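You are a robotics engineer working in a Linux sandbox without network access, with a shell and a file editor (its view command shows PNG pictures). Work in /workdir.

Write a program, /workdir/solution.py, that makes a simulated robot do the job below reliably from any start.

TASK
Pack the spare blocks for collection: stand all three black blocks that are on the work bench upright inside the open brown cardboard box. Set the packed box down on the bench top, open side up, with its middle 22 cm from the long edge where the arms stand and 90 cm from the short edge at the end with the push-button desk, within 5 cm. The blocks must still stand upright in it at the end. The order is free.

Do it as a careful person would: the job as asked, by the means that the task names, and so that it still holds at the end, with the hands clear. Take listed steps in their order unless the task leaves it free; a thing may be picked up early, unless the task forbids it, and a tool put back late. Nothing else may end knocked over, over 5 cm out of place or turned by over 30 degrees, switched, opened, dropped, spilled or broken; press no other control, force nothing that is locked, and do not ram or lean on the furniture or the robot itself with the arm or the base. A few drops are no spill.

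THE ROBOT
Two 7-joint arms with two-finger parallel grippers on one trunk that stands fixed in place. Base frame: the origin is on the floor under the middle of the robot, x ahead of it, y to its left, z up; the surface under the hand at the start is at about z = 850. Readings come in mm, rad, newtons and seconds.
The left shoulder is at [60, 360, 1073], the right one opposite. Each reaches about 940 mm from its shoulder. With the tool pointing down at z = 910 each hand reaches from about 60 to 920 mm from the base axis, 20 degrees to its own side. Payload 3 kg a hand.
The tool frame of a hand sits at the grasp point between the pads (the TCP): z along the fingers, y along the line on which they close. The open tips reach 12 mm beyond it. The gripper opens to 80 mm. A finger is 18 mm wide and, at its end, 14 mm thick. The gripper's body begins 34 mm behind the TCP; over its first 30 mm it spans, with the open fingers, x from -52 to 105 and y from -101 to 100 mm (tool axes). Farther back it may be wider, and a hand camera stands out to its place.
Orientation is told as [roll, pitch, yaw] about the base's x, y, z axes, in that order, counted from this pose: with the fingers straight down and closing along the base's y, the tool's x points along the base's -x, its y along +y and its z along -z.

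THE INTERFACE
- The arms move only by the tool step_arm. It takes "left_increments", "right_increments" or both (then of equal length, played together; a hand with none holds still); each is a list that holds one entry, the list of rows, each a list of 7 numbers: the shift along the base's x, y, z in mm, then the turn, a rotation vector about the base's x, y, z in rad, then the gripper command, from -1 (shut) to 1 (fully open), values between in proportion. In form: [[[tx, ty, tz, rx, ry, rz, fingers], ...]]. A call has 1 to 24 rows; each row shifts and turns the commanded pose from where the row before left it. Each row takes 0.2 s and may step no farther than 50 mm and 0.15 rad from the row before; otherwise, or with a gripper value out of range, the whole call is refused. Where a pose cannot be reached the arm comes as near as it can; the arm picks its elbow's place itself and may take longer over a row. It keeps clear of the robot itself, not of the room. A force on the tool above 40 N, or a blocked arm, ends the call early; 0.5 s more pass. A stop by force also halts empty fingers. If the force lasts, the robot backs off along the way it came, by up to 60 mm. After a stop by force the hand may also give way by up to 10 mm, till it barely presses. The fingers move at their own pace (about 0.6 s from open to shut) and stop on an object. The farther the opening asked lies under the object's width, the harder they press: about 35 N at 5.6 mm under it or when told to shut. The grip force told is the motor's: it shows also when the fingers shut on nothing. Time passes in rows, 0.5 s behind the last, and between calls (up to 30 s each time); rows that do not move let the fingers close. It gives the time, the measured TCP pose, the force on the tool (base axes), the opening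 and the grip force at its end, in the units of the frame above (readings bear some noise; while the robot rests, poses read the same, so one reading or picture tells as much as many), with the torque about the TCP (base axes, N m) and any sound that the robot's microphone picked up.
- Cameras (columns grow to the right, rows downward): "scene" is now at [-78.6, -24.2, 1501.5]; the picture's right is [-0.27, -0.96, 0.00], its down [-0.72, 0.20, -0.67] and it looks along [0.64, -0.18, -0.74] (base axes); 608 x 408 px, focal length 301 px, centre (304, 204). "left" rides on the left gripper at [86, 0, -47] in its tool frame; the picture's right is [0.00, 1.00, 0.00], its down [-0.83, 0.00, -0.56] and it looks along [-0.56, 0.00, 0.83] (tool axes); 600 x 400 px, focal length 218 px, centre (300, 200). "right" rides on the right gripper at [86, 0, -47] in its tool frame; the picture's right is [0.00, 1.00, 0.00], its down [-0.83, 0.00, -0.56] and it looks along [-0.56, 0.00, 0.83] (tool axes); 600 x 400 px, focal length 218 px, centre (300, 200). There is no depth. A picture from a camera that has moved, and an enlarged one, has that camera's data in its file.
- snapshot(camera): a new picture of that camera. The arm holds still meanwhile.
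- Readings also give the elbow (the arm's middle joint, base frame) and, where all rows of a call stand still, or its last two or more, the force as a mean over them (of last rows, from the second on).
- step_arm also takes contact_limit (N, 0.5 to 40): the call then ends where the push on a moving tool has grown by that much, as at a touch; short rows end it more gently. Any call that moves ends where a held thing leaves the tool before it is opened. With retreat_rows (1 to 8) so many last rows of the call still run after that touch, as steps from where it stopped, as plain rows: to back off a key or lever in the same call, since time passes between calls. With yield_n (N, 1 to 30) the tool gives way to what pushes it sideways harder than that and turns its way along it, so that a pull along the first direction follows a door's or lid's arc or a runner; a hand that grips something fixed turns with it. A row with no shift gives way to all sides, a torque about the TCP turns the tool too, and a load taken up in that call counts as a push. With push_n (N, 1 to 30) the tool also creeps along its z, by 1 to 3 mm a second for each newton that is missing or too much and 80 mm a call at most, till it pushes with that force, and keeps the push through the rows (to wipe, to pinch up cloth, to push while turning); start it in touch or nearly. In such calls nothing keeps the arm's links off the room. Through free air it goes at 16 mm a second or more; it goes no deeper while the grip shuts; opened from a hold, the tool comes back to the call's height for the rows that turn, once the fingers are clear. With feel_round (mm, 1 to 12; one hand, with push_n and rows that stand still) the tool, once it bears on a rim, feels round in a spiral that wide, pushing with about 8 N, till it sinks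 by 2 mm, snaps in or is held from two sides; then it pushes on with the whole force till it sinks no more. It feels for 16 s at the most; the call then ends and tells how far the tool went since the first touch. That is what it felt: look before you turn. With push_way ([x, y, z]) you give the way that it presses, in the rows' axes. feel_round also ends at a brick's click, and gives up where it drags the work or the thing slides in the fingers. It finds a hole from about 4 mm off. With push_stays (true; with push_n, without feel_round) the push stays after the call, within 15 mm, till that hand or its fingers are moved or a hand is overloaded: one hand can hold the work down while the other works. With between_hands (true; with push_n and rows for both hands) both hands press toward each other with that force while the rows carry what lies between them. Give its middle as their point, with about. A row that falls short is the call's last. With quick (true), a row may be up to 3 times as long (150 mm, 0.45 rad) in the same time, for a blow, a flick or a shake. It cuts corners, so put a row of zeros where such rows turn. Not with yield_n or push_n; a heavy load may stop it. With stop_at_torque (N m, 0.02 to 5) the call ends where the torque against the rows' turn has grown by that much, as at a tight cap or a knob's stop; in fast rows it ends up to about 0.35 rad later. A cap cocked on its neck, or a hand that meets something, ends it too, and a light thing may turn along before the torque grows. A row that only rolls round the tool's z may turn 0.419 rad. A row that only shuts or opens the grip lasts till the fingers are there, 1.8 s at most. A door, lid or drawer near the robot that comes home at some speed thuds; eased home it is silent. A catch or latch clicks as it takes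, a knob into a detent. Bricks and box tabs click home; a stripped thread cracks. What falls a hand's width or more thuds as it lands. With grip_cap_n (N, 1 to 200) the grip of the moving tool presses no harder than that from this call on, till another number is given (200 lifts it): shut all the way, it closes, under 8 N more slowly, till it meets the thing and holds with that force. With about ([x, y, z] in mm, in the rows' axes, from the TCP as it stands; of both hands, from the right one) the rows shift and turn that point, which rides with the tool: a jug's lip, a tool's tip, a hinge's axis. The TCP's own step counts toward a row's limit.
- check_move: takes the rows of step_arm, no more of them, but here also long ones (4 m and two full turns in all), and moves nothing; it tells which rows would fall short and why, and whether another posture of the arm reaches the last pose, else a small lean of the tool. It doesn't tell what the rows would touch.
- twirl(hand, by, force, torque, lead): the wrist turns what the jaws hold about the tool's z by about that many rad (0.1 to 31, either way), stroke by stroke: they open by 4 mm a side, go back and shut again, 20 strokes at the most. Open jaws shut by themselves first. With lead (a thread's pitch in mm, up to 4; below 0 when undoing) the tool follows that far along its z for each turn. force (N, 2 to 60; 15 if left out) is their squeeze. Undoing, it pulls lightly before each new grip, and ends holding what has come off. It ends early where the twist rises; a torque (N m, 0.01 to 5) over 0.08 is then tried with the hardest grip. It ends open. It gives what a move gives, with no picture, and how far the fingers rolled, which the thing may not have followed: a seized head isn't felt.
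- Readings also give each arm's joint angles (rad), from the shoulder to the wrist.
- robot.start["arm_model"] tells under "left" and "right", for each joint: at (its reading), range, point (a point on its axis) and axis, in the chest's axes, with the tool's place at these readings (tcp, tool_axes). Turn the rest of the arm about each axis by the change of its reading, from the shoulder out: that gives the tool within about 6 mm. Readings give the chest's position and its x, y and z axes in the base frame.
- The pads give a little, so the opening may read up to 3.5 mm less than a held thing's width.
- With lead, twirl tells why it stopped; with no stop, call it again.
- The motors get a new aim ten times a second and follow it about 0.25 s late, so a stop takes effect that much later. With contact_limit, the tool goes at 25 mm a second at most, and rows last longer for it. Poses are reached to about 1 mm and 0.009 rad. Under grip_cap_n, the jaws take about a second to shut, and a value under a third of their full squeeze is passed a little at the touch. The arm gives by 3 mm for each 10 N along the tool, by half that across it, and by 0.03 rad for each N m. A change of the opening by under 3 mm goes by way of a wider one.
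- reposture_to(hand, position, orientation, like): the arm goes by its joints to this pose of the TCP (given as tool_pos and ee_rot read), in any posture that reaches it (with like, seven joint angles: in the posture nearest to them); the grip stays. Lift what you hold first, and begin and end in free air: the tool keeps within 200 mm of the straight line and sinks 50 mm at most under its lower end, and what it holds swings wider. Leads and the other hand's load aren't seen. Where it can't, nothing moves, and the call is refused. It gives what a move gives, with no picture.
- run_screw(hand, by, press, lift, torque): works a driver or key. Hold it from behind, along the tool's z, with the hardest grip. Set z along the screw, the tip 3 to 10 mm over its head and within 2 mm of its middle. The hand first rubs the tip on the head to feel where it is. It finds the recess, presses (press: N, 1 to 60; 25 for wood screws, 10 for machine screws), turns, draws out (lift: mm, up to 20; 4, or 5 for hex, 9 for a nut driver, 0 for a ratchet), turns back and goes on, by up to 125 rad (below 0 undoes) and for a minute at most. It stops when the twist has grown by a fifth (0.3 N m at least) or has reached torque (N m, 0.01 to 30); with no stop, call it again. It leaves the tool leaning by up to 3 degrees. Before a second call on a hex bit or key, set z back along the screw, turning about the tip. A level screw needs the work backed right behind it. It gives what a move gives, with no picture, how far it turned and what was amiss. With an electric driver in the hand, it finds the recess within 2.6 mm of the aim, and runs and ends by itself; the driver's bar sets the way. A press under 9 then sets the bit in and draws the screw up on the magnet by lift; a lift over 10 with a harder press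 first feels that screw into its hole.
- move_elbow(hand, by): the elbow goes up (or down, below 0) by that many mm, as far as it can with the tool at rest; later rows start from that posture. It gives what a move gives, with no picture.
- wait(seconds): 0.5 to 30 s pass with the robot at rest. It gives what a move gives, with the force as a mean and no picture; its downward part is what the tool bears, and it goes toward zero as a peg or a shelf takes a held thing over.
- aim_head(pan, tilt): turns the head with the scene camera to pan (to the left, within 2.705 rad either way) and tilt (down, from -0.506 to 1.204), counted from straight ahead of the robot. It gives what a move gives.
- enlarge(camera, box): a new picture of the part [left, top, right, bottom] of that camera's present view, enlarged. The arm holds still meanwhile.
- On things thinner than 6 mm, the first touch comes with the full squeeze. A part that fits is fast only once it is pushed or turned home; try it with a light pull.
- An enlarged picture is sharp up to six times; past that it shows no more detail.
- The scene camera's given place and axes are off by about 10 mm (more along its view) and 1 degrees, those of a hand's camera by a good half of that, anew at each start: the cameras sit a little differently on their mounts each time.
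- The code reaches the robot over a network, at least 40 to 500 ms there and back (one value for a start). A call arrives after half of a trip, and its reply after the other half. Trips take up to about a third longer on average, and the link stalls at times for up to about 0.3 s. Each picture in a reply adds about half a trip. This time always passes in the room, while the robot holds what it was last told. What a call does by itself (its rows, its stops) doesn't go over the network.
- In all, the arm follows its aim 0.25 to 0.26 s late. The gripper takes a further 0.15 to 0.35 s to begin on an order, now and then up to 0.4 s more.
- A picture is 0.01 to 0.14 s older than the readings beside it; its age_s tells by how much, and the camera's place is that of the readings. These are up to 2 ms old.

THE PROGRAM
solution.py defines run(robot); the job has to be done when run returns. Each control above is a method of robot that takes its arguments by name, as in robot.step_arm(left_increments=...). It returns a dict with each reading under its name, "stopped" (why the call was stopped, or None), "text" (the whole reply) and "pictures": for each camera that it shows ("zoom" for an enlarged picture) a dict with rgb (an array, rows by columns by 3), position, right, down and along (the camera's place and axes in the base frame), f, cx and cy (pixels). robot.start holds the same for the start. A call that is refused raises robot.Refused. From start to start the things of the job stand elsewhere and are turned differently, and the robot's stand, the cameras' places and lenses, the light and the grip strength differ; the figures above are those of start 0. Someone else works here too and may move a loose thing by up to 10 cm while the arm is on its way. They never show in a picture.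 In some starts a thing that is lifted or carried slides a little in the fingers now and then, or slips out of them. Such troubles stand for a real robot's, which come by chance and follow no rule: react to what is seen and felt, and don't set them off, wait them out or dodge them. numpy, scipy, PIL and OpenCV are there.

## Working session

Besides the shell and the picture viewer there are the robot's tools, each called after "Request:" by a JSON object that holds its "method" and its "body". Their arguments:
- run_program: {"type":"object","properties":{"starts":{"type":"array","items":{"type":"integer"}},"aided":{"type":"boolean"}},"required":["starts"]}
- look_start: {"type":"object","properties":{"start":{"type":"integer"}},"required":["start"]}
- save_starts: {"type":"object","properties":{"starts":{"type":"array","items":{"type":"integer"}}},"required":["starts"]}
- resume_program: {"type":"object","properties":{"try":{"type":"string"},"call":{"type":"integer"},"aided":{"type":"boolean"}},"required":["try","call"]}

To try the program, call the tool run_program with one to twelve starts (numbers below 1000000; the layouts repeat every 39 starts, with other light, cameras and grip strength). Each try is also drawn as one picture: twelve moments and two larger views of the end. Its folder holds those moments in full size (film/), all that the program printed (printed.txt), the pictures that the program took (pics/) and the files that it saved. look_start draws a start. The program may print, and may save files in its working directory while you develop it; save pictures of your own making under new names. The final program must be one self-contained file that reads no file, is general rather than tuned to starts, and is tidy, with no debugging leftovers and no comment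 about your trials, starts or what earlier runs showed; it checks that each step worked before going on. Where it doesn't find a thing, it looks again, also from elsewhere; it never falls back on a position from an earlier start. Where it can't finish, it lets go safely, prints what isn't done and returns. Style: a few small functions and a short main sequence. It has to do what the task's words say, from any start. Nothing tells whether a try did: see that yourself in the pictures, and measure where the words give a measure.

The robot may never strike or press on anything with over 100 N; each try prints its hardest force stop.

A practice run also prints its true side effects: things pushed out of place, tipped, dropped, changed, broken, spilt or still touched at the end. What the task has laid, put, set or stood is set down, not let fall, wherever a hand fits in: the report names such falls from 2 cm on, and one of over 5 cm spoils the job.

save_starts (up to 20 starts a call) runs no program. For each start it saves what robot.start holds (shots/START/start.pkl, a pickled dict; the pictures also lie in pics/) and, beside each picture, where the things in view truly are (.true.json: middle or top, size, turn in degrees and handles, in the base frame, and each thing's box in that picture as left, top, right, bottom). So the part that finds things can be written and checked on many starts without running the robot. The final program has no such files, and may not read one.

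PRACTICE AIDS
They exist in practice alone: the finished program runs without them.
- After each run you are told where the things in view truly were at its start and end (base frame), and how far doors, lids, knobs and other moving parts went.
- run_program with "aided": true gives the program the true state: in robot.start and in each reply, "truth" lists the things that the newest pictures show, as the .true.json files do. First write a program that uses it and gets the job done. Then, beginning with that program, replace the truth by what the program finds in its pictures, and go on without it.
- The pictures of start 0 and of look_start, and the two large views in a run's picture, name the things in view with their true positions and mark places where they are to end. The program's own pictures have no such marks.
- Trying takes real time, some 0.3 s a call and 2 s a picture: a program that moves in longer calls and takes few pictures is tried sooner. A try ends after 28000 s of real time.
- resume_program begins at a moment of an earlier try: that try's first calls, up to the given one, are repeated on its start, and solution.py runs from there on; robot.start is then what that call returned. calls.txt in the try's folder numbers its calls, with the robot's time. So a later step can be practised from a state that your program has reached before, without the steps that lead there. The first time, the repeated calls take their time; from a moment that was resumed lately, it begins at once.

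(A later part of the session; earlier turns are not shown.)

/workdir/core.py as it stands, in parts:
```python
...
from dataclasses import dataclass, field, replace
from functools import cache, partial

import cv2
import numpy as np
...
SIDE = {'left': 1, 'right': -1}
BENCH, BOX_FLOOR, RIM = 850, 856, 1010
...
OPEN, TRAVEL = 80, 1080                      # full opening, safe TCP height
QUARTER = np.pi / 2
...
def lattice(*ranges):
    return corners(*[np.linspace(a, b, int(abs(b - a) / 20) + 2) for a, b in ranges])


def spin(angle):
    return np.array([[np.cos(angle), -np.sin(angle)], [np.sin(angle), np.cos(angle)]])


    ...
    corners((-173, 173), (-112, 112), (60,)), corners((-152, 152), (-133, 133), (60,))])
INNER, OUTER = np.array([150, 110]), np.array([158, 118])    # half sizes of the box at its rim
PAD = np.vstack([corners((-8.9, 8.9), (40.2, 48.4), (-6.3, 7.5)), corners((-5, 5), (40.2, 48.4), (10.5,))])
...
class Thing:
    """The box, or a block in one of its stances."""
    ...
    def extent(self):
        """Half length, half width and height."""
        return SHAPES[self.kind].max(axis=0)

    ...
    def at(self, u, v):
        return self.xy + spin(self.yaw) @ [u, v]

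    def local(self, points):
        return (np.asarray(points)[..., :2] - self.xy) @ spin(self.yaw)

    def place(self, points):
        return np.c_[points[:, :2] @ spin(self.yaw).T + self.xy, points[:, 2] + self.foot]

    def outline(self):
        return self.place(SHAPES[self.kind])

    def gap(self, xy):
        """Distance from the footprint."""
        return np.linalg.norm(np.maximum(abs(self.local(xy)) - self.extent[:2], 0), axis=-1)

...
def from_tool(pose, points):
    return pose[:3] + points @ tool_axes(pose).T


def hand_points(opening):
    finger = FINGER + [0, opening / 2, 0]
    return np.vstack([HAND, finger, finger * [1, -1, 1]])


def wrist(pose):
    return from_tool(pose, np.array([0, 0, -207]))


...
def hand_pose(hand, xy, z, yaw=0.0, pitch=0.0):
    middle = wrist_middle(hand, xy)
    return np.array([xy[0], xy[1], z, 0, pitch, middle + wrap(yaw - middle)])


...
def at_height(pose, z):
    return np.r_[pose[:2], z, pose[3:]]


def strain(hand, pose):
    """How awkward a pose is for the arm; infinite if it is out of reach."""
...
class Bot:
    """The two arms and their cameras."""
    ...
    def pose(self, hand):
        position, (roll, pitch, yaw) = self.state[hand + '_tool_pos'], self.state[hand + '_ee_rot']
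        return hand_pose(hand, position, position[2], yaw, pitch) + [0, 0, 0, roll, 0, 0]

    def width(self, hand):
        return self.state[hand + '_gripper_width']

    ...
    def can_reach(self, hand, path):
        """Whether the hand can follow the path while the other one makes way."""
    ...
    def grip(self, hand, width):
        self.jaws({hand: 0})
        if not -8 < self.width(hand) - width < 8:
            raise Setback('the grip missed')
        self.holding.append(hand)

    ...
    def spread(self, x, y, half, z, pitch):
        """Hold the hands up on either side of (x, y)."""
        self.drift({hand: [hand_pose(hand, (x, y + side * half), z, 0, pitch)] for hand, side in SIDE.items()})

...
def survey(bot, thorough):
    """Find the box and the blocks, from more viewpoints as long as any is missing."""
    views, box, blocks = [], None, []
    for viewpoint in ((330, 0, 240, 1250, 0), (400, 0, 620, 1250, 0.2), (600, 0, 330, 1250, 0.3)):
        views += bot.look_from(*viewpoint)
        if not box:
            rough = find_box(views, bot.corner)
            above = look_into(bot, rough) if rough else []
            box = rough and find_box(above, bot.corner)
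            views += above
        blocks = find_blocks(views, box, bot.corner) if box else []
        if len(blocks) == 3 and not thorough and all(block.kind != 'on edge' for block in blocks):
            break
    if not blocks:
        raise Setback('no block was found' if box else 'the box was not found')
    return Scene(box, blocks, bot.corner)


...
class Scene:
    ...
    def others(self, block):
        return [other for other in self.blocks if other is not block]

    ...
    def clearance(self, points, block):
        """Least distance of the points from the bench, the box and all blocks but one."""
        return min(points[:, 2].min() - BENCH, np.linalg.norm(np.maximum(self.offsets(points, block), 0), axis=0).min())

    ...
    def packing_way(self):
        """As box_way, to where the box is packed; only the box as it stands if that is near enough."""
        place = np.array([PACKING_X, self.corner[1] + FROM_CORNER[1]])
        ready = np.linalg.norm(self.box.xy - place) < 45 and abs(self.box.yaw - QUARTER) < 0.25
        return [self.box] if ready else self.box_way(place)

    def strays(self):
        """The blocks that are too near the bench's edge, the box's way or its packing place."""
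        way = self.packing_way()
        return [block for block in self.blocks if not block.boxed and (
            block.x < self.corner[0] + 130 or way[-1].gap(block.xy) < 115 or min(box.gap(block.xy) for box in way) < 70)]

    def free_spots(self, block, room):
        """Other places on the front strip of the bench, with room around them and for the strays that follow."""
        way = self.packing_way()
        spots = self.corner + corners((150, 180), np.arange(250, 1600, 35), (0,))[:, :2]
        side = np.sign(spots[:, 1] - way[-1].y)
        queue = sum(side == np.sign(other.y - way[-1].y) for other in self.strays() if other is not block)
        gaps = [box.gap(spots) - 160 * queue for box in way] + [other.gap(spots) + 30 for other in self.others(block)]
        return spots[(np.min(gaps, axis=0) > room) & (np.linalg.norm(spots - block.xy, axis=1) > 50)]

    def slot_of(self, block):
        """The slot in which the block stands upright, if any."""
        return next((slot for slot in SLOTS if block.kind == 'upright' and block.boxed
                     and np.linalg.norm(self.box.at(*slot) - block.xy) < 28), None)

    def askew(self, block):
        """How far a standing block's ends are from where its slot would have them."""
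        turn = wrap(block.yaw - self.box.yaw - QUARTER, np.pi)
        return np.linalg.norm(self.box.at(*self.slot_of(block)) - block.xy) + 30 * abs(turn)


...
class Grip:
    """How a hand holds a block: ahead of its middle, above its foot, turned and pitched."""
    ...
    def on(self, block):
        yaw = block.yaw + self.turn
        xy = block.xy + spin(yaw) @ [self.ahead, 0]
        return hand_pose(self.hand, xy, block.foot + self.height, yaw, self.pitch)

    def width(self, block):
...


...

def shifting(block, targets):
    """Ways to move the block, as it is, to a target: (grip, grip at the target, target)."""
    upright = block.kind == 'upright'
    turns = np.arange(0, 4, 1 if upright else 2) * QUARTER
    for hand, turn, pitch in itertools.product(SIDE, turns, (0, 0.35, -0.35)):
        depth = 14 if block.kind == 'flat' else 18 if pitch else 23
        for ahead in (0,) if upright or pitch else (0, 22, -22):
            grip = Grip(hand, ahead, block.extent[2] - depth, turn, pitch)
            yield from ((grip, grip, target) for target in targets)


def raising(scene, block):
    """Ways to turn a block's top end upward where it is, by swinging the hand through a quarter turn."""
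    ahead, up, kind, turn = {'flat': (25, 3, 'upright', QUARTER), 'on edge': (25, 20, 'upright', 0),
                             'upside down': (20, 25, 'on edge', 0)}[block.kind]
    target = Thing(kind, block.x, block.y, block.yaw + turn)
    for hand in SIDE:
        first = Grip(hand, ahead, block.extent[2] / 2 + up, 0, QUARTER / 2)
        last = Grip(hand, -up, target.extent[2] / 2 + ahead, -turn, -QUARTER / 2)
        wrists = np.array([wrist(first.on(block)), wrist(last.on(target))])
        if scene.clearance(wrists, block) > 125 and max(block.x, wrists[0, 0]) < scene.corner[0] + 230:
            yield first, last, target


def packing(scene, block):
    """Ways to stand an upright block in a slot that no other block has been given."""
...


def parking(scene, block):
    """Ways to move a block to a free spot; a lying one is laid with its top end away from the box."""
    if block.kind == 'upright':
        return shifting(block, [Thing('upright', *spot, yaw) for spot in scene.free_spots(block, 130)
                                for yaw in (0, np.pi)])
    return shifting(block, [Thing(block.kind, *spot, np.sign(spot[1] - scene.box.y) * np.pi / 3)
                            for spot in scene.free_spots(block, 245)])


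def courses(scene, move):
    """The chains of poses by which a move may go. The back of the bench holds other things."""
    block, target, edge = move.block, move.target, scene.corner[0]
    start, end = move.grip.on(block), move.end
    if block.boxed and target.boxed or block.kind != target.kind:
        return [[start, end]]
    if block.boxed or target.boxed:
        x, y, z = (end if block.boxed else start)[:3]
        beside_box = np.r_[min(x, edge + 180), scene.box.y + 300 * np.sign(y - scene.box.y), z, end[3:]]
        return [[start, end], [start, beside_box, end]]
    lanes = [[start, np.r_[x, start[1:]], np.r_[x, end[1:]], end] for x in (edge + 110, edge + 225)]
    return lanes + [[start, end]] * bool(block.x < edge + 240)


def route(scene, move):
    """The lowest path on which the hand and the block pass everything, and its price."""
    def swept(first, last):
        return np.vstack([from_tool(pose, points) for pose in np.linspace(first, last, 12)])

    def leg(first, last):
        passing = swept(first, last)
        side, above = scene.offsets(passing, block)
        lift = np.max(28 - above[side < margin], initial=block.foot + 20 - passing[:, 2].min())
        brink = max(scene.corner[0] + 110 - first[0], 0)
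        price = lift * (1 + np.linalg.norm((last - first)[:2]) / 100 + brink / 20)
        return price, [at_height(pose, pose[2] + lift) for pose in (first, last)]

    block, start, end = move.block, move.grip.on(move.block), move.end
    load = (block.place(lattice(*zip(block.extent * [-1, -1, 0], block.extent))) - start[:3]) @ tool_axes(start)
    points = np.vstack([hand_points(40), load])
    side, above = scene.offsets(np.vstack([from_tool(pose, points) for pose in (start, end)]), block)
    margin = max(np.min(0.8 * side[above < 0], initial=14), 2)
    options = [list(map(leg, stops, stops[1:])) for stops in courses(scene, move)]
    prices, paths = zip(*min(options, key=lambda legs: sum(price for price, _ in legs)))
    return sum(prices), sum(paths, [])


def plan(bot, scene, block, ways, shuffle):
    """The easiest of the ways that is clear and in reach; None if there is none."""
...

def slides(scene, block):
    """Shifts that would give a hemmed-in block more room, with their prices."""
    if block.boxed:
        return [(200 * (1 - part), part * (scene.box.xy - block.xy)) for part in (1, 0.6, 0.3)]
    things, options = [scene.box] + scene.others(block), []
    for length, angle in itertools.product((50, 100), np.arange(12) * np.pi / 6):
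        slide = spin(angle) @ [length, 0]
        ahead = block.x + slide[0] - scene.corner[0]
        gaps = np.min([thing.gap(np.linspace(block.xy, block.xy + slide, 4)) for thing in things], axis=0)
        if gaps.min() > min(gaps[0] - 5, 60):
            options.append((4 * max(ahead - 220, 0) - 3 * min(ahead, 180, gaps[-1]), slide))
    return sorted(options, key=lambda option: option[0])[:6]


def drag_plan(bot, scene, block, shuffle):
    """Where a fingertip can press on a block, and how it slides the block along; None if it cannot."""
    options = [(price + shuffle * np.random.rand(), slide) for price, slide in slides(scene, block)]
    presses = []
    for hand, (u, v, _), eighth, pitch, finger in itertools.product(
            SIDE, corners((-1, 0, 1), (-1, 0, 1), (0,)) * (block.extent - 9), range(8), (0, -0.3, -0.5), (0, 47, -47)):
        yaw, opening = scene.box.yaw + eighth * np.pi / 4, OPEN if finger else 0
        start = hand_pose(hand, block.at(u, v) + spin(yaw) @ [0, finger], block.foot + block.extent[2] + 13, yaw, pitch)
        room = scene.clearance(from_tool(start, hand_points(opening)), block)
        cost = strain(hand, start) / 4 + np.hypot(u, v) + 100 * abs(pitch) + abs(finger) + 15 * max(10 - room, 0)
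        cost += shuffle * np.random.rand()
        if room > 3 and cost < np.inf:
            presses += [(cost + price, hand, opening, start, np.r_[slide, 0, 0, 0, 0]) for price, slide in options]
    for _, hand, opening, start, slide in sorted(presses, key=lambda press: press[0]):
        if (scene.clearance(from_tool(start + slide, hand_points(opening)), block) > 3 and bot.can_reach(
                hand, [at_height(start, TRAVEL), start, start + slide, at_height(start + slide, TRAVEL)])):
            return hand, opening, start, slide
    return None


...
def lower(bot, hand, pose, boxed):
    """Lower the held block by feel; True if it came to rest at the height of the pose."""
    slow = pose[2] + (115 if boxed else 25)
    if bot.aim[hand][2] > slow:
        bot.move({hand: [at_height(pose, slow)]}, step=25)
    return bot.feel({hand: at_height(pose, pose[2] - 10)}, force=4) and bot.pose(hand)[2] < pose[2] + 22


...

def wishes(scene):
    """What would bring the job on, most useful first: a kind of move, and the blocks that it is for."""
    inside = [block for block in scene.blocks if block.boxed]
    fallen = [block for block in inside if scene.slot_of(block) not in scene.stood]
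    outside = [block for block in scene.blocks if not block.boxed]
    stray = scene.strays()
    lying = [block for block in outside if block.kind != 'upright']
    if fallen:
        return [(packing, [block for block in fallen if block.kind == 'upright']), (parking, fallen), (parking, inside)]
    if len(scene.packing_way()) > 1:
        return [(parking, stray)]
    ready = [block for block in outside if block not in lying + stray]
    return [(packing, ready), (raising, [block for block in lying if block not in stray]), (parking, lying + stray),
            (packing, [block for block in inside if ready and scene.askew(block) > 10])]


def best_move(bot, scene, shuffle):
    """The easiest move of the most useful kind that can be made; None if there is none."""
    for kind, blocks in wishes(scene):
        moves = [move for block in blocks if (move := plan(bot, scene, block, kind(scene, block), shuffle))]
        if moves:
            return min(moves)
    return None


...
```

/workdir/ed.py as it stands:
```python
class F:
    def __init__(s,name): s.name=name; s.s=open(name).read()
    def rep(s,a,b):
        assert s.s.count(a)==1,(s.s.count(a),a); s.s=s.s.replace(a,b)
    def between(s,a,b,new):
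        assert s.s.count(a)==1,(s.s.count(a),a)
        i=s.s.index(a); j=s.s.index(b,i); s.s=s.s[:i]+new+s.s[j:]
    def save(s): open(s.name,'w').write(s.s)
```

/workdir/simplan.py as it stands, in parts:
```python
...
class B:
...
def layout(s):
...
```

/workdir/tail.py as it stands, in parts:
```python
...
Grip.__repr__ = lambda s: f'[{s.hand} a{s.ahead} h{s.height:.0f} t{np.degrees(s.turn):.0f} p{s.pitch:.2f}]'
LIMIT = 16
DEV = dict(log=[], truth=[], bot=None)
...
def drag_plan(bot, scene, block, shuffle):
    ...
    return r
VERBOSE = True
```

```bash
cd /workdir && cat > /tmp/e.py <<'EOF'
import sys; sys.path.append('/workdir')
from ed import F
f = F('core.py')
f.rep('def raising(scene, block):', 'def raising(scene, block, room=125):')
f.rep('scene.clearance(wrists, block) > 125', 'scene.clearance(wrists, block) > room')
f.between('def parking(scene, block):', 'def courses(', '''def parking(scene, block):
    """Ways to move a block to a free spot; a lying one is laid so that it can be raised there."""
    spots = scene.free_spots(block)
    if block.kind == 'upright':
        return shifting(block, [Thing('upright', *spot, yaw) for spot in spots for yaw in (0, np.pi)])
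    later = replace(scene, box=scene.packing_way()[-1], blocks=scene.others(block))
    targets = [Thing(block.kind, *spot, np.sign(spot[1] - later.box.y) * QUARTER) for spot in spots]
    return shifting(block, [target for target in targets if any(raising(later, target, room=140))])


''')
f.rep('def free_spots(self, block, room):', 'def free_spots(self, block):')
f.rep('(np.min(gaps, axis=0) > room)', '(np.min(gaps, axis=0) > 130)')
f.rep("block.foot + 20 - passing[:, 2].min())", "block.foot + least - passing[:, 2].min())")
f.rep("    margin = max(np.min(0.8", "    least = 32 if block.kind == 'flat' else 20\n    margin = max(np.min(0.8")
f.rep("bot.pose(hand)[2] < pose[2] + 22", "bot.pose(hand)[2] < pose[2] + 28")
f.rep("""        if len(blocks) == 3 and not thorough and all(block.kind != 'on edge' for block in blocks):
            break
""", """        lying = any(block.kind != 'upright' for block in blocks)
        if len(blocks) == 3 and not thorough and (count > 0 or not lying):
            break
""")
f.rep("    for viewpoint in ((330, 0, 240, 1250, 0), (400, 0, 620, 1250, 0.2), (600, 0, 330, 1250, 0.3)):", "    for count, viewpoint in enumerate(((330, 0, 240, 1250, 0), (400, 0, 620, 1250, 0.2), (600, 0, 330, 1250, 0.3))):")
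f.save()
f = F('tail.py'); f.rep('LIMIT = 16', 'LIMIT = 28'); f.rep('VERBOSE = True', 'VERBOSE = False'); f.save()
EOF
python /tmp/e.py; cat > fuzz.py <<'EOF'
# offline: the main loop on an ideal world with slips and noise, to find loops and dead ends
import sys
from simplan import *
def overlap(sc,b,new):
    P=new.place(lattice(*zip(new.extent*[-1,-1,0],new.extent*[1,1,0])))
    if any(o.gap(P).min()<2 for o in sc.others(b)): return True
    L=abs(sc.box.local(P))
    return not (L<INNER-2).all() if new.boxed else sc.box.gap(P).min()<2
def land(sc,b,xy,spread,rs):
    for _ in range(300):
        p=xy+rs.randn(2)*spread; kind=rs.choice(['upright','flat','on edge'],p=[.35,.6,.05])
        new=Thing(kind,*p,rs.rand()*2*np.pi,BOX_FLOOR if (abs(sc.box.local(p))<INNER).all() else BENCH)
        if not overlap(sc,b,new) and 25<p[0]-sc.corner[0]<330+300*new.boxed: return new
        spread+=0.5
    return b
def episode(seed):
    rs=np.random.RandomState(seed); sc=None
    while not sc: sc=layout(rs.randint(26))
    out=[]; drags=misses=0
    for n in range(40):
        sc.stood&={sc.slot_of(b) for b in sc.blocks}
        if len(sc.stood)==3: return True,out
        wanted=[b for _,bs in wishes(sc) for b in bs]
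        if not wanted:
            old,sc.box=sc.box,sc.packing_way()[-1]; sc.box=replace(sc.box,x=sc.box.x+rs.randn()*3,y=sc.box.y+rs.randn()*3); out.append('BOX')
            sc.blocks=[Thing(b.kind,*sc.box.at(*old.local(b.xy)),b.yaw+sc.box.yaw-old.yaw,b.foot) if b.boxed else b for b in sc.blocks]
        elif m:=best_move(B(),sc,300*misses):
            b=m.block; sc.stood.discard(sc.slot_of(b)); drags=misses=0
            if rs.rand()<SLIP:
                i=rs.randint(len(m.path)//2)*2; u=rs.rand(); p=m.path[i]*u+m.path[i+1]*(1-u)
                new=land(sc,b,p[:2],20+0.25*(p[2]-m.end[2]),rs); out.append(f'slip{b}>{new}')
            else:
                t=m.target; new=replace(t,x=t.x+rs.randn()*3,y=t.y+rs.randn()*3,yaw=t.yaw+rs.randn()*0.05); sc.stood|={sc.slot_of(t)}-{None}; out.append(f'{b}>{t}')
            sc.blocks=sc.others(b)+[new]
        else:
            drags+=1
            for b in wanted:
                if w:=drag_plan(B(),sc,b,60*(drags-1)):
                    new=b
                    for u in np.linspace(0,1,10):
                        c=replace(b,x=b.x+u*w[3][0],y=b.y+u*w[3][1])
                        if u and overlap(sc,b,c): break
                        new=c
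                    sc.blocks=sc.others(b)+[new]; out.append(f'drag{b}>{new}'); break
            else:
                out.append(f'STUCK {sc.box} {sc.blocks}'); misses+=1
                if misses>1: return False,out
    return False,out
SLIP=0.3
for seed in range(int(sys.argv[1]),int(sys.argv[2])):
    t0=time.process_time(); ok,out=episode(seed)
    print(seed,ok,len(out),'slips',sum(o[:4]=='slip' for o in out),'drags',sum(o[:4]=='drag' for o in out),f'{time.process_time()-t0:.0f}s',flush=True)
    if not ok or len(out)>10+3*sum(o[:4]=='slip' for o in out): print('    '+'\n    '.join(out),flush=True)
EOF
export OMP_NUM_THREADS=1; (nohup python fuzz.py 0 60 > fz1.txt 2>&1 &); (nohup python fuzz.py 100 160 > fz2.txt 2>&1 &); sleep 420; cat fz1.txt fz2.txt | cut -c1-200 | head -150
```

```text
0 True 9 slips 1 drags 0 3s
1 True 12 slips 3 drags 1 4s
2 True 14 slips 4 drags 0 18s
3 True 22 slips 7 drags 1 20s
4 True 15 slips 4 drags 2 11s
5 False 40 slips 16 drags 1 30s
    slip<upright 399 40 -145>><upright 414 -32 143>
    <upright 414 -32 143>><upright 470 -385 0>
    <upright 328 245 -72>><upright 470 455 0>
    slip<upright 554 -41 -4>><flat 511 244 216>
    BOX
    slip<upright 471 -385 2>><on edge 450 -377 172>
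    <upright 473 457 -2>><upright 621 -17 0 in>
    <on edge 450 -377 172>><on edge 470 -525 -90>
    <on edge 473 -528 -88>><upright 473 -528 -88>
    slip<upright 478 -523 -85>><upright 563 -79 197 in>
    <upright 563 -79 197 in>><upright 533 -53 180 in>
    <flat 511 244 216>><flat 470 385 90>
    <flat 474 381 98>><upright 474 381 188>
    slip<upright 473 380 190>><flat 554 250 356>
    <flat 554 250 356>><flat 470 385 90>
    <flat 465 385 94>><upright 465 385 184>
    slip<upright 467 387 183>><flat 553 24 235 in>
    slip<upright 531 -57 178 in>><flat 475 -348 34>
    slip<upright 622 -14 -6 in>><flat 431 262 269>
    drag<flat 553 24 235 in>><flat 577 -53 235 in>
    <flat 577 -53 235 in>><flat 470 -525 -90>
    <flat 465 -530 -93>><upright 465 -530 -3>
    slip<upright 460 -535 -2>><flat 493 -457 179>
    <flat 493 -457 179>><flat 470 -525 -90>
    <flat 473 -527 -86>><upright 473 -527 4>
    slip<upright 473 -526 4>><flat 353 -354 280>
    slip<flat 475 -348 34>><flat 489 -531 74>
    <flat 489 -531 74>><flat 470 -595 -90>
    <flat 470 -597 -91>><upright 470 -597 -1>
    <upright 474 -596 1>><upright 621 -89 0 in>
    <flat 353 -354 280>><flat 470 -490 -90>
    <flat 472 -484 -94>><upright 472 -484 -4>
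    slip<upright 468 -488 -6>><upright 501 -292 307>
    <upright 501 -292 307>><upright 470 -385 0>
    slip<upright 468 -388 0>><flat 464 -335 260>
    <flat 464 -335 260>><flat 470 -490 -90>
    slip<flat 472 -488 -93>><flat 389 -503 290>
    slip<flat 389 -503 290>><flat 411 -469 136>
    slip<flat 411 -469 136>><flat 431 -518 106>
    <flat 431 -518 106>><upright 431 -518 196>
6 True 10 slips 2 drags 0 5s
7 True 13 slips 3 drags 0 4s
8 True 11 slips 4 drags 0 4s
9 True 7 slips 0 drags 0 4s
10 True 12 slips 2 drags 1 8s
11 True 17 slips 6 drags 0 6s
12 True 10 slips 2 drags 0 3s
13 True 6 slips 0 drags 0 3s
14 True 21 slips 6 drags 2 23s
15 True 16 slips 6 drags 0 15s
16 True 24 slips 7 drags 1 14s
17 True 14 slips 6 drags 0 6s
18 True 10 slips 2 drags 0 6s
19 True 21 slips 7 drags 3 18s
20 True 21 slips 8 drags 0 7s
21 False 40 slips 3 drags 33 30s
    <upright 510 68 -119>><upright 470 455 0>
    slip<upright 350 11 -147>><upright 369 78 167>
    slip<upright 369 78 167>><on edge 373 96 102>
    <upright 334 -296 -18>><upright 470 -385 0>
    <on edge 373 96 102>><on edge 440 -665 -90>
    BOX
    slip<upright 464 -391 -0>><flat 609 -108 188 in>
    drag<flat 609 -108 188 in>><flat 579 -46 188 in>
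    drag<flat 579 -46 188 in>><flat 579 -46 188 in>
    drag<flat 579 -46 188 in>><flat 579 -46 188 in>
    drag<flat 579 -46 188 in>><flat 579 -46 188 in>
    drag<flat 579 -46 188 in>><flat 579 -46 188 in>
    drag<flat 579 -46 188 in>><flat 579 -46 188 in>
    drag<flat 579 -46 188 in>><flat 579 -46 188 in>
    drag<flat 579 -46 188 in>><flat 579 -46 188 in>
    drag<flat 579 -46 188 in>><flat 579 -46 188 in>
    drag<flat 579 -46 188 in>><flat 579 -46 188 in>
    drag<flat 579 -46 188 in>><flat 579 -46 188 in>
    drag<flat 579 -46 188 in>><flat 579 -46 188 in>
    drag<flat 579 -46 188 in>><flat 579 -46 188 in>
    drag<flat 579 -46 188 in>><flat 579 -46 188 in>
    drag<flat 579 -46 188 in>><flat 579 -46 188 in>
    drag<flat 579 -46 188 in>><flat 579 -46 188 in>
    drag<flat 579 -46 188 in>><flat 579 -46 188 in>
    drag<flat 579 -46 188 in>><flat 579 -46 188 in>
    drag<flat 579 -46 188 in>><flat 579 -46 188 in>
    drag<flat 579 -46 188 in>><flat 579 -46 188 in>
    drag<flat 579 -46 188 in>><flat 579 -46 188 in>
    drag<flat 579 -46 188 in>><flat 579 -46 188 in>
    drag<flat 579 -46 188 in>><flat 579 -46 188 in>
    drag<flat 579 -46 188 in>><flat 579 -46 188 in>
    drag<flat 579 -46 188 in>><flat 579 -46 188 in>
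    drag<flat 579 -46 188 in>><flat 579 -46 188 in>
    drag<flat 579 -46 188 in>><flat 579 -46 188 in>
    drag<flat 579 -46 188 in>><flat 579 -46 188 in>
    drag<flat 579 -46 188 in>><flat 579 -46 188 in>
    drag<flat 579 -46 188 in>><flat 579 -46 188 in>
    drag<flat 579 -46 188 in>><flat 579 -46 188 in>
    drag<flat 579 -46 188 in>><flat 579 -46 188 in>
    drag<flat 579 -46 188 in>><flat 579 -46 188 in>
22 True 9 slips 2 drags 1 6s
23 True 9 slips 1 drags 0 3s
24 True 14 slips 3 drags 0 5s
25 True 18 slips 7 drags 1 14s
26 True 7 slips 0 drags 0 5s
27 True 7 slips 0 drags 0 4s
28 True 9 slips 2 drags 0 17s
29 True 8 slips 1 drags 0 4s
30 True 10 slips 2 drags 0 3s
31 True 11 slips 4 drags 0 5s
32 True 12 slips 3 drags 0 13s
33 True 11 slips 3 drags 0 9s
34 True 8 slips 1 drags 0 16s
35 True 25 slips 11 drags 1 22s
36 True 25 slips 8 drags 1 11s
37 True 11 slips 3 drags 0 5s
38 True 16 slips 4 drags 1 22s
100 False 40 slips 11 drags 16 40s
    <upright 458 201 146>><upright 420 280 180>
    slip<upright 389 -305 -179>><upright 409 -480 225>
    <upright 304 -82 -3>><upright 420 420 0>
    BOX
    slip<upright 422 273 179>><flat 375 161 2>
    slip<upright 409 -480 225>><flat 393 -308 159>
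    <upright 420 420 0>><upright 625 -14 0 in>
    <flat 375 161 2>><flat 420 385 90>
    slip<flat 424 387 90>><upright 436 398 4>
    slip<upright 436 398 4>><flat 462 342 122>
    slip<flat 462 342 122>><flat 430 358 213>
    <flat 430 358 213>><flat 420 420 90>
    slip<flat 420 422 85>><on edge 383 406 345>
    <on edge 383 406 345>><on edge 420 490 90>
    slip<on edge 418 487 94>><flat 392 489 357>
    <flat 392 489 357>><flat 420 560 90>
    <flat 423 558 88>><upright 423 558 178>
    slip<upright 426 553 179>><upright 424 192 18>
    <upright 424 192 18>><upright 390 245 0>
    <upright 396 247 4>><upright 537 -50 0 in>
    <flat 393 -308 159>><flat 420 -490 -90>
    <flat 420 -487 -93>><upright 420 -487 -3>
    slip<upright 425 -495 -6>><upright 525 -104 339 in>
    slip<upright 623 -15 1 in>><upright 527 173 219>
    drag<upright 525 -104 339 in>><upright 525 -104 339 in>
    drag<upright 525 -104 339 in>><upright 527 -102 339 in>
    drag<upright 527 -102 339 in>><upright 527 -102 339 in>
    drag<upright 527 -102 339 in>><upright 527 -102 339 in>
    drag<upright 527 -102 339 in>><upright 527 -102 339 in>
    drag<upright 527 -102 339 in>><upright 527 -102 339 in>
```

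```bash
cd /workdir && sleep 200; cat fz1.txt fz2.txt | grep -E '^[0-9]' | awk '{n[$2]++} END {for (k in n) print k, n[k]}'; python - <<'EOF'
import re
T=open('fz1.txt').read()+open('fz2.txt').read()
for e in re.split(r'\n(?=\d)',T):
    L=e.strip().split('\n')
    if len(L)>1 and int(L[0].split()[0]) not in (5,21,100):
        print(L[0]); k=next((i for i in range(1,len(L)-2) if all('drag' in l or 'STUCK' in l for l in L[i:i+3])),len(L)-3)
        print('\n'.join(L[max(1,k-3):k+3]))
EOF
```

```text
True 109
False 6
104 False 40 slips 7 drags 23 27s
    <upright 532 -53 2 in>><upright 470 -385 0>
    drag<upright 577 51 83 in>><upright 580 -55 83 in>
    slip<upright 580 -55 83 in>><flat 550 -55 176 in>
    drag<upright 642 -58 136 in>><upright 642 -58 136 in>
    drag<upright 642 -58 136 in>><upright 642 -58 136 in>
    drag<upright 642 -58 136 in>><upright 642 -58 136 in>
132 False 40 slips 6 drags 24 45s
    slip<flat 380 127 349>><flat 388 248 261>
    <flat 388 248 261>><flat 420 335 90>
    <flat 419 330 82>><upright 419 330 172>
    drag<upright 419 333 174>><upright 444 376 174>
    drag<upright 444 376 174>><upright 444 326 174>
    drag<upright 444 326 174>><upright 444 276 174>
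144 False 40 slips 2 drags 29 31s
    <upright 467 -387 176>><upright 531 -49 180 in>
    slip<upright 472 417 171>><upright 514 5 169 in>
    <upright 620 -89 179 in>><upright 470 -385 180>
    drag<upright 514 5 169 in>><upright 521 -1 169 in>
    drag<upright 521 -1 169 in>><upright 521 -1 169 in>
    drag<upright 521 -1 169 in>><upright 521 -1 169 in>
```

```bash
cd /workdir && grep -A24 '^132 ' fz2.txt; grep -A20 '^104 ' fz2.txt;  grep -A14 '^144 ' fz2.txt
```

```text
132 False 40 slips 6 drags 24 45s
    slip<upright 456 -157 177>><on edge 396 -288 118>
    slip<upright 379 75 0>><upright 372 82 319>
    <upright 372 82 319>><upright 420 405 0>
    slip<upright 282 -3 -37>><upright 353 78 177>
    <upright 353 78 177>><upright 390 195 180>
    <on edge 396 -288 118>><on edge 420 -575 -90>
    BOX
    slip<upright 393 197 182>><flat 380 127 349>
    <upright 416 404 4>><upright 624 -59 0 in>
    slip<on edge 419 -573 -89>><flat 382 -548 119>
    <flat 382 -548 119>><flat 420 -610 -90>
    <flat 419 -613 -86>><upright 419 -613 4>
    <upright 418 -613 3>><upright 536 -95 180 in>
    slip<flat 380 127 349>><flat 388 248 261>
    <flat 388 248 261>><flat 420 335 90>
    <flat 419 330 82>><upright 419 330 172>
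    drag<upright 419 333 174>><upright 444 376 174>
    drag<upright 444 376 174>><upright 444 326 174>
    drag<upright 444 326 174>><upright 444 276 174>
    drag<upright 444 276 174>><upright 444 326 174>
    drag<upright 444 326 174>><upright 419 369 174>
    drag<upright 419 369 174>><upright 444 413 174>
    drag<upright 444 413 174>><upright 444 313 174>
    drag<upright 444 313 174>><upright 469 356 174>
104 False 40 slips 7 drags 23 27s
    slip<upright 449 -198 -97>><on edge 405 -271 34>
    <upright 484 33 45>><upright 440 280 0>
    <on edge 405 -271 34>><on edge 470 -525 -90>
    BOX
    slip<upright 586 299 50>><upright 601 -33 43 in>
    <upright 601 -33 43 in>><upright 624 -91 0 in>
    slip<upright 443 279 -1>><flat 428 277 100>
    <on edge 465 -529 -89>><upright 465 -529 -89>
    slip<upright 470 -533 -85>><upright 324 -280 7>
    <upright 324 -280 7>><upright 470 -385 0>
    <upright 469 -383 0>><upright 536 -55 0 in>
    <flat 428 277 100>><flat 470 385 90>
    <flat 472 385 87>><upright 472 385 177>
    slip<upright 473 386 177>><upright 577 51 83 in>
    slip<upright 625 -94 -2 in>><upright 642 -58 136 in>
    <upright 532 -53 2 in>><upright 470 -385 0>
    drag<upright 577 51 83 in>><upright 580 -55 83 in>
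    slip<upright 580 -55 83 in>><flat 550 -55 176 in>
    drag<upright 642 -58 136 in>><upright 642 -58 136 in>
    drag<upright 642 -58 136 in>><upright 642 -58 136 in>
144 False 40 slips 2 drags 29 31s
    <upright 411 139 33>><upright 470 420 180>
    <upright 369 47 138>><upright 470 280 180>
    <upright 328 -187 -91>><upright 470 -385 180>
    BOX
    <upright 472 -389 176>><upright 619 -85 180 in>
    slip<upright 472 276 183>><upright 529 45 216 in>
    <upright 619 -83 181 in>><upright 470 -385 180>
    drag<upright 529 45 216 in>><upright 575 -49 216 in>
    <upright 575 -49 216 in>><upright 619 -85 180 in>
    <upright 467 -387 176>><upright 531 -49 180 in>
    slip<upright 472 417 171>><upright 514 5 169 in>
    <upright 620 -89 179 in>><upright 470 -385 180>
    drag<upright 514 5 169 in>><upright 521 -1 169 in>
    drag<upright 521 -1 169 in>><upright 521 -1 169 in>
```

```bash
cd /workdir && pkill -f fuzz.py; cat > /tmp/e.py <<'EOF'
import sys; sys.path.append('/workdir')
from ed import F
f = F('core.py')
f.between('def shifting(block, targets):', 'def raising(', '''def grips(block):
    """The ways in which a hand can hold the block from above."""
    upright = block.kind == 'upright'
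    turns = np.arange(0, 4, 1 if upright else 2) * QUARTER
    for hand, turn, pitch in itertools.product(SIDE, turns, (0, 0.35, -0.35)):
        depth = 14 if block.kind == 'flat' else 18 if pitch else 23
        for ahead in (0,) if upright or pitch else (0, 22, -22):
            yield Grip(hand, ahead, block.extent[2] - depth, turn, pitch)


# A way to move a block is its grip, the grip as it is at the target, and the target.

def shifting(block, targets):
    """Ways to move the block, as it is, to one of the targets."""
    return [(grip, grip, target) for grip in grips(block) for target in targets]


''')
f.rep('def raising(scene, block, room=125):', 'def raising(scene, block):')
f.rep('scene.clearance(wrists, block) > room', 'scene.clearance(wrists, block) > 125')
f.between('def parking(scene, block):', 'def courses(', '''def parking(scene, block, room=130):
    """Ways to move a block to a free spot; a lying one is laid with its top end away from the box."""
    spots = scene.free_spots(block, room)
    if block.kind == 'upright':
        return shifting(block, [Thing('upright', *spot, yaw) for spot in spots for yaw in (0, np.pi)])
    return shifting(block, [Thing(block.kind, *spot, np.sign(spot[1] - scene.box.y) * QUARTER) for spot in spots])


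def laying(scene, block):
    """Ways to park a lying block so far from the box that it can be raised there."""
    return parking(scene, block, room=280)


''')
f.rep('def free_spots(self, block):', 'def free_spots(self, block, room):')
f.between("        gaps = [box.gap(spots) - 160", "    def slot_of", """        free = np.min([box.gap(spots) for box in way], axis=0) > room + 160 * queue
        for other in self.others(block):
            free &= other.gap(spots) > (100 if block.kind == 'upright' else 150)
        return spots[free & (np.linalg.norm(spots - block.xy, axis=1) > 50)]

""")
f.rep('np.arange(250, 1600, 35)', 'np.arange(250, 1640, 35)')
f.between("def wishes(scene):", "def best_move", '''def wishes(scene):
    """What would bring the job on, most useful first: a kind of move, and the blocks that it is for."""
    def upright(blocks):
        return [block for block in blocks if block.kind == 'upright']

    def lying(blocks):
        return [block for block in blocks if block.kind != 'upright']

    inside, stray = [block for block in scene.blocks if block.boxed], scene.strays()
    fallen = [block for block in inside if scene.slot_of(block) not in scene.stood]
    ready = [block for block in scene.blocks if block not in inside + stray]
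    if fallen:
        return [(packing, upright(fallen)), (laying, lying(fallen)), (parking, fallen), (parking, inside)]
    if len(scene.packing_way()) > 1:
        return [(laying, lying(stray)), (parking, stray)]
    return [(packing, upright(ready)), (raising, lying(ready)), (laying, lying(ready + stray)), (parking, stray),
            (packing, [block for block in inside if upright(ready) and scene.askew(block) > 10])]


''')
f.between("def slides(scene, block):", "    things, options = [scene.box]", '''def slides_inside(scene, block):
    """Shifts that would let a hand get at a block in the box, with their prices."""
    for slide in SLIDES + [part * (scene.box.xy - block.xy) for part in (1, 0.6, 0.3)]:
        moved = replace(block, x=block.x + slide[0], y=block.y + slide[1])
        if (abs(scene.box.local(moved.outline())) < INNER).all():
            waist = block.place(lattice(*zip(block.extent * [-1, -1, 0.5], block.extent * [1, 1, 0.5])))
            rubs = sum(scene.clearance(waist + [*part * slide, 0], block) == 0 for part in (0.3, 0.6, 1))
            room = max(scene.clearance(from_tool(grip.on(moved), hand_points(OPEN)), block) for grip in grips(block))
            yield 60 * rubs - 15 * min(room, 14) + np.linalg.norm(moved.xy - scene.box.xy), slide


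def slides_outside(scene, block):
    """Shifts that would give a block on the bench more room, with their prices."""
''')
f.between("    things, options = [scene.box]", "def drag_plan", '''    for slide in SLIDES:
        ahead, way = block.x + slide[0] - scene.corner[0], np.linspace(block.xy, block.xy + slide, 4)
        gaps = np.min([thing.gap(way) for thing in [scene.box] + scene.others(block)], axis=0)
        if gaps.min() > min(gaps[0] - 5, 60):
            yield 4 * max(ahead - 220, 0) - 3 * min(ahead, 180, gaps[-1]), slide


''')
f.rep("    options = [(price + shuffle * np.random.rand(), slide) for price, slide in slides(scene, block)]\n",
"""    slides = (slides_inside if block.boxed else slides_outside)(scene, block)
    options = sorted(((price + shuffle * np.random.rand(), slide) for price, slide in slides), key=itemgetter(0))[:6]
""")
f.rep("key=lambda press: press[0]", "key=itemgetter(0)")
f.rep("from functools import cache, partial\n", "from functools import cache, partial\nfrom operator import itemgetter\n")
f.rep("INNER, OUTER = np", "SLIDES = [spin(twelfth * np.pi / 6) @ [length, 0] for length in (50, 100) for twelfth in range(12)]\nINNER, OUTER = np")
f.save()
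f=F('fuzz.py')
f.rep("for seed in range(int(sys.argv[1]),int(sys.argv[2])):","for seed in range(int(sys.argv[1]),int(sys.argv[2])) if __name__=='__main__' else ():")
f.rep("    return False,out\nSLIP","    out.append(f'END {sc.box} {sc.blocks}'); pickle.dump(sc,open(f'/tmp/fz{seed}.pkl','wb')); return False,out\nSLIP")
f.rep("if misses>1: return False,out","if misses>1: pickle.dump(sc,open(f'/tmp/fz{seed}.pkl','wb')); return False,out")
f.rep("    for n in range(40):","    for n in range(50):\n        if drags>7: break")
f.save()
EOF
python /tmp/e.py; export OMP_NUM_THREADS=1; (for s in 21 100 104; do python fuzz.py $s $((s+1)); done > fz1.txt 2>&1 &); for s in 132 144; do python fuzz.py $s $((s+1)); done | tail -40; sleep 15; cat fz1.txt | tail -60
```

```text
132 True 13 slips 5 drags 0 22s
144 True 22 slips 4 drags 3 13s
21 True 14 slips 3 drags 1 8s
100 True 29 slips 13 drags 0 27s
```

```bash
cd /workdir && cat fz1.txt | tail -30; cat > a_.py <<'EOF'
from fuzz import *
rs=np.random.RandomState(0); r=np.radians
box=Thing('box',580,-95,QUARTER); c=np.array([240,-995.])
bad=0
for k in range(60):
    n=lambda s:rs.randn()*s
    bl=[Thing('upright',624+n(4),-59+n(4),n(.06),856),Thing('upright',536+n(4),-95+n(4),n(.06),856),Thing('upright',419,333,3)]
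    sc=Scene(box,bl,c,set()); sc.stood={sc.slot_of(b) for b in bl[:2]}
    m=plan(B(),sc,bl[2],packing(sc,bl[2]),0)
    if not m: print('none',bl[:2],[round(sc.askew(b),1) for b in bl[:2]])
    elif m.grip.pitch or m.grip.width(bl[2])>50: print(m.grip)
box=Thing('box',577,-49,QUARTER); c=np.array([290,-950.])
for bl in ([Thing('upright',531,-49,r(180),856),Thing('upright',521,-1,r(169),856)],[Thing('upright',642,-58,r(136),856),Thing('flat',550,-55,r(176),856)],[Thing('upright',537,-50,0,856),Thing('upright',527,-102,r(339),856)]):
    sc=Scene(box,bl,c,set()); t0=time.process_time()
    for b in bl: print(b,[(round(p),s.round()) for p,s in sorted(slides_inside(sc,b),key=itemgetter(0))[:3]],drag_plan(B(),sc,b,0))
    print(time.process_time()-t0)
EOF
OMP_NUM_THREADS=1 python a_.py
```

```text
21 True 14 slips 3 drags 1 8s
100 True 29 slips 13 drags 0 27s
104 True 36 slips 9 drags 10 17s
Grip(hand='left', ahead=0, height=np.float64(78.0), turn=np.float64(3.141592653589793), pitch=-0.35)
none [<upright 628 -60 -0 in>, <upright 538 -94 5 in>] [np.float64(4.0), np.float64(4.4)]
Grip(hand='left', ahead=0, height=np.float64(78.0), turn=np.float64(3.141592653589793), pitch=-0.35)
none [<upright 625 -62 -9 in>, <upright 539 -92 -3 in>] [np.float64(8.2), np.float64(5.7)]
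none [<upright 633 -65 0 in>, <upright 535 -89 5 in>] [np.float64(10.9), np.float64(8.8)]
none [<upright 625 -57 -3 in>, <upright 528 -96 1 in>] [np.float64(3.2), np.float64(8.3)]
none [<upright 629 -54 -1 in>, <upright 535 -99 -5 in>] [np.float64(7.6), np.float64(6.9)]
none [<upright 617 -51 -2 in>, <upright 534 -100 3 in>] [np.float64(11.3), np.float64(6.7)]
none [<upright 618 -60 -3 in>, <upright 538 -97 -4 in>] [np.float64(8.1), np.float64(4.7)]
none [<upright 624 -57 0 in>, <upright 537 -98 -1 in>] [np.float64(1.8), np.float64(3.5)]
none [<upright 621 -60 -3 in>, <upright 529 -94 -1 in>] [np.float64(4.5), np.float64(7.7)]
none [<upright 617 -57 -3 in>, <upright 536 -92 0 in>] [np.float64(8.4), np.float64(3.2)]
none [<upright 629 -64 1 in>, <upright 533 -98 -2 in>] [np.float64(7.4), np.float64(5.5)]
none [<upright 623 -59 -4 in>, <upright 540 -93 -5 in>] [np.float64(3.4), np.float64(6.8)]
none [<upright 630 -51 4 in>, <upright 535 -99 4 in>] [np.float64(11.8), np.float64(6.2)]
none [<upright 622 -54 1 in>, <upright 540 -94 2 in>] [np.float64(5.5), np.float64(5.4)]
Grip(hand='left', ahead=0, height=np.float64(78.0), turn=np.float64(3.141592653589793), pitch=-0.35)
none [<upright 619 -55 -4 in>, <upright 544 -97 -3 in>] [np.float64(8.5), np.float64(9.3)]
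none [<upright 632 -53 6 in>, <upright 540 -98 7 in>] [np.float64(13.1), np.float64(8.4)]
none [<upright 623 -56 3 in>, <upright 535 -93 3 in>] [np.float64(5.1), np.float64(4.2)]
none [<upright 626 -63 1 in>, <upright 541 -98 -1 in>] [np.float64(5.2), np.float64(6.3)]
none [<upright 622 -52 2 in>, <upright 538 -98 2 in>] [np.float64(8.8), np.float64(4.5)]
none [<upright 621 -59 -2 in>, <upright 539 -93 -1 in>] [np.float64(3.8), np.float64(3.9)]
none [<upright 626 -63 -5 in>, <upright 538 -94 2 in>] [np.float64(7.3), np.float64(3.0)]
none [<upright 634 -55 -3 in>, <upright 540 -100 -2 in>] [np.float64(11.9), np.float64(7.7)]
none [<upright 624 -52 -3 in>, <upright 533 -95 -2 in>] [np.float64(8.2), np.float64(4.5)]
none [<upright 629 -63 -4 in>, <upright 534 -97 7 in>] [np.float64(8.3), np.float64(6.1)]
none [<upright 628 -59 -4 in>, <upright 539 -99 -5 in>] [np.float64(6.0), np.float64(8.0)]
none [<upright 629 -58 3 in>, <upright 537 -92 -2 in>] [np.float64(6.6), np.float64(4.8)]
none [<upright 620 -56 -3 in>, <upright 533 -97 0 in>] [np.float64(6.4), np.float64(3.3)]
none [<upright 623 -64 -2 in>, <upright 527 -92 -6 in>] [np.float64(6.8), np.float64(12.1)]
none [<upright 620 -59 -3 in>, <upright 542 -100 1 in>] [np.float64(5.8), np.float64(8.5)]
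none [<upright 624 -64 2 in>, <upright 535 -92 3 in>] [np.float64(5.6), np.float64(4.6)]
none [<upright 633 -54 -1 in>, <upright 535 -91 2 in>] [np.float64(10.8), np.float64(5.7)]
none [<upright 627 -65 -0 in>, <upright 533 -94 -0 in>] [np.float64(7.0), np.float64(3.3)]
none [<upright 628 -58 3 in>, <upright 534 -99 -1 in>] [np.float64(5.3), np.float64(5.0)]
none [<upright 624 -57 8 in>, <upright 536 -99 -1 in>] [np.float64(5.6), np.float64(4.5)]
none [<upright 622 -57 -5 in>, <upright 536 -94 1 in>] [np.float64(5.4), np.float64(1.1)]
none [<upright 622 -60 -5 in>, <upright 534 -97 1 in>] [np.float64(5.1), np.float64(3.7)]
none [<upright 619 -56 5 in>, <upright 528 -93 2 in>] [np.float64(8.3), np.float64(9.7)]
none [<upright 621 -61 -0 in>, <upright 535 -96 -6 in>] [np.float64(3.2), np.float64(4.7)]
none [<upright 629 -55 -3 in>, <upright 530 -93 -2 in>] [np.float64(7.8), np.float64(7.3)]
none [<upright 625 -60 2 in>, <upright 539 -98 -5 in>] [np.float64(2.6), np.float64(6.5)]
none [<upright 618 -57 -4 in>, <upright 534 -97 -0 in>] [np.float64(8.9), np.float64(3.2)]
none [<upright 616 -58 2 in>, <upright 536 -96 0 in>] [np.float64(8.7), np.float64(1.5)]
none [<upright 626 -70 7 in>, <upright 538 -98 -1 in>] [np.float64(14.7), np.float64(3.7)]
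none [<upright 626 -59 -7 in>, <upright 544 -95 4 in>] [np.float64(5.7), np.float64(10.1)]
none [<upright 621 -53 1 in>, <upright 538 -99 4 in>] [np.float64(7.3), np.float64(7.0)]
Grip(hand='left', ahead=0, height=np.float64(78.0), turn=np.float64(3.141592653589793), pitch=-0.35)
none [<upright 623 -54 0 in>, <upright 538 -97 1 in>] [np.float64(4.8), np.float64(3.5)]
none [<upright 619 -52 -0 in>, <upright 533 -92 -2 in>] [np.float64(8.7), np.float64(4.6)]
none [<upright 619 -64 2 in>, <upright 535 -96 4 in>] [np.float64(8.8), np.float64(2.8)]
none [<upright 619 -62 -1 in>, <upright 536 -95 -1 in>] [np.float64(6.1), np.float64(0.9)]
none [<upright 624 -59 -2 in>, <upright 533 -94 -3 in>] [np.float64(1.8), np.float64(5.0)]
none [<upright 619 -60 -1 in>, <upright 545 -98 3 in>] [np.float64(5.1), np.float64(11.2)]
none [<upright 627 -64 3 in>, <upright 531 -106 2 in>] [np.float64(7.0), np.float64(12.7)]
none [<upright 617 -57 -2 in>, <upright 543 -91 -2 in>] [np.float64(8.5), np.float64(8.7)]
none [<upright 621 -64 -2 in>, <upright 535 -96 1 in>] [np.float64(6.4), np.float64(2.1)]
Grip(hand='left', ahead=0, height=np.float64(78.0), turn=np.float64(3.141592653589793), pitch=-0.35)
none [<upright 621 -61 -6 in>, <upright 534 -97 2 in>] [np.float64(6.7), np.float64(3.8)]
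<upright 531 -49 180 in> [(-137, array([50.,  0.])), (-135, array([46,  0])), (-90, array([ 43., -25.]))] ('right', 0, array([531. , -49. , 965. ,   0. ,   0. ,   3.1]), array([46,  0,  0,  0,  0,  0]))
<upright 521 -1 169 in> [(-30, array([ 56, -48])), (-15, array([50.,  0.])), (-14, array([ 87., -50.]))] ('right', 80, array([547.5, -53.2, 965. ,   0. ,   0. ,   3.1]), array([50.,  0.,  0.,  0.,  0.,  0.]))
1.681432274
<upright 642 -58 136 in> [(-210, array([-65,   9])), (-193, array([-50.,   0.])), (-183, array([-43.,  25.]))] ('right', 0, array([622.6, -39.2, 965. ,   0. ,   0. ,   0. ]), array([-65,   9,   0,   0,   0,   0]))
<flat 550 -55 176 in> [(19, array([8., 2.])), (52, array([ 0., 50.])), (62, array([ -0., -50.]))] None
1.8028732390000002
<upright 537 -50 0 in> [(-186, array([43., 25.])), (-155, array([50.,  0.])), (-135, array([40,  1]))] ('right', 0, array([537. , -50. , 965. ,   0. ,   0. ,   3.1]), array([40,  1,  0,  0,  0,  0]))
<upright 527 -102 339 in> [(-28, array([50, 53])), (-8, array([50.,  0.])), (-8, array([87., 50.]))] ('right', 80, array([527. , -55. , 965. ,   0. ,   0. ,   3.1]), array([50.,  0.,  0.,  0.,  0.,  0.]))
2.001341934
```

```bash
cd /workdir && cat > exp.py <<'EOF'


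def run(robot):
    bot = Bot(robot)
    bot.spread(430, 0, 520, 1250, 0.3); bot.spread(330, 0, 240, 1250, 0); bot.spread(590, 50, 150, 1200, 0.2)
    for x, yaw in ((490, np.pi), (510, np.pi), (536, np.pi), (624, 0), (645, 0), (670, 0)):
        line = f'x{x}: '
        for y in (0, -100, -136, -160, -185, -210):
            start, end = hand_pose('left', (440, 330), 923, yaw), hand_pose('left', (x, y), 929, yaw)
            ok = bot.can_reach('left', [at_height(start, TRAVEL), start, at_height(start, 1110), at_height(end, 1110), end, at_height(end, TRAVEL)])
            line += f" {y}:{'ok' if ok else 'NO'}({np.linalg.norm(wrist(at_height(end, 1110)) - [60, 360, 1073]):.0f},{strain('left', end):.0f})"
        print(line)
EOF
cat core.py exp.py > solution.py
```

```text
(no output)
```

Request:
{"method": "run_program", "body": {"starts": [13], "aided": true}}

```text
start 13: the program ran to its end; ended at 19 s after 39 calls; force stops 0; side effects: none; picture: runs/029_start13/film.png
truly, at the start (base frame, mm): black block middle [464.0, -14.0, 898.0], turned 48.0 degrees; black block middle [376.0, -248.0, 898.0], turned -133.0 degrees; black block middle [385.0, -384.0, 898.0], turned 21.0 degrees; open cardboard box middle [783.0, -121.0, 930.0], turned 175.0 degrees; work bench top [710.0, 100.0, 850.0], turned -90.0 degrees; plug gauge middle [626.0, 251.0, 856.0], turned -78.0 degrees; pivot bush middle [652.0, -442.0, 863.0], turned -90.0 degrees; pivot bush middle [648.0, -472.0, 863.0], turned -70.0 degrees; pivot bush middle [678.0, -458.0, 863.0], turned -50.0 degrees; pivot bush middle [677.0, -503.0, 864.0], turned -76.0 degrees; pivot bush middle [722.0, -435.0, 864.0], turned -131.0 degrees; parts bin middle [710.0, -470.0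, 885.0], turned -90.0 degrees; pivot bush middle [724.0, -490.0, 864.0], turned 34.0 degrees; line start button middle [725.0, -625.0, 943.0], slid to -0.0 (shut 0.0, open 4.0)
truly, at the end (base frame, mm): black block middle [464.0, -14.0, 898.0], turned 48.0 degrees; ship carton top [785.0, -124.0, 856.0], turned 175.0 degrees; black block middle [376.0, -248.0, 898.0], turned -133.0 degrees; black block middle [385.0, -384.0, 898.0], turned 21.0 degrees; open cardboard box middle [783.0, -121.0, 930.0], turned 175.0 degrees; work bench top [710.0, 100.0, 850.0], turned -90.0 degrees; plug gauge middle [626.0, 251.0, 856.0], turned -78.0 degrees
truly, parts that move: line start button slides from 0 (shut) to 4 (open) mm: -0 at the start, -0 to -0 on the way, -0 at the end
x490:  0:ok(612,76) -100:ok(675,135) -136:ok(700,172) -160:ok(718,201) -185:ok(736,236) -210:ok(755,276)
x510:  0:ok(626,88) -100:ok(688,156) -136:ok(713,195) -160:ok(730,226) -185:ok(748,263) -210:ok(766,304)
x536:  0:ok(645,109) -100:ok(705,186) -136:ok(729,229) -160:ok(746,262) -185:ok(764,301) -210:ok(782,345)
x624:  0:ok(712,185) -100:ok(768,309) -136:ok(790,367) -160:ok(805,411) -185:NO(821,inf) -210:NO(838,inf)
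x645:  0:ok(729,216) -100:ok(783,347) -136:NO(805,408) -160:NO(820,inf) -185:NO(836,inf) -210:NO(852,inf)
x670:  0:ok(749,258) -100:ok(802,396) -136:NO(823,inf) -160:NO(838,inf) -185:NO(854,inf) -210:NO(870,inf)
```

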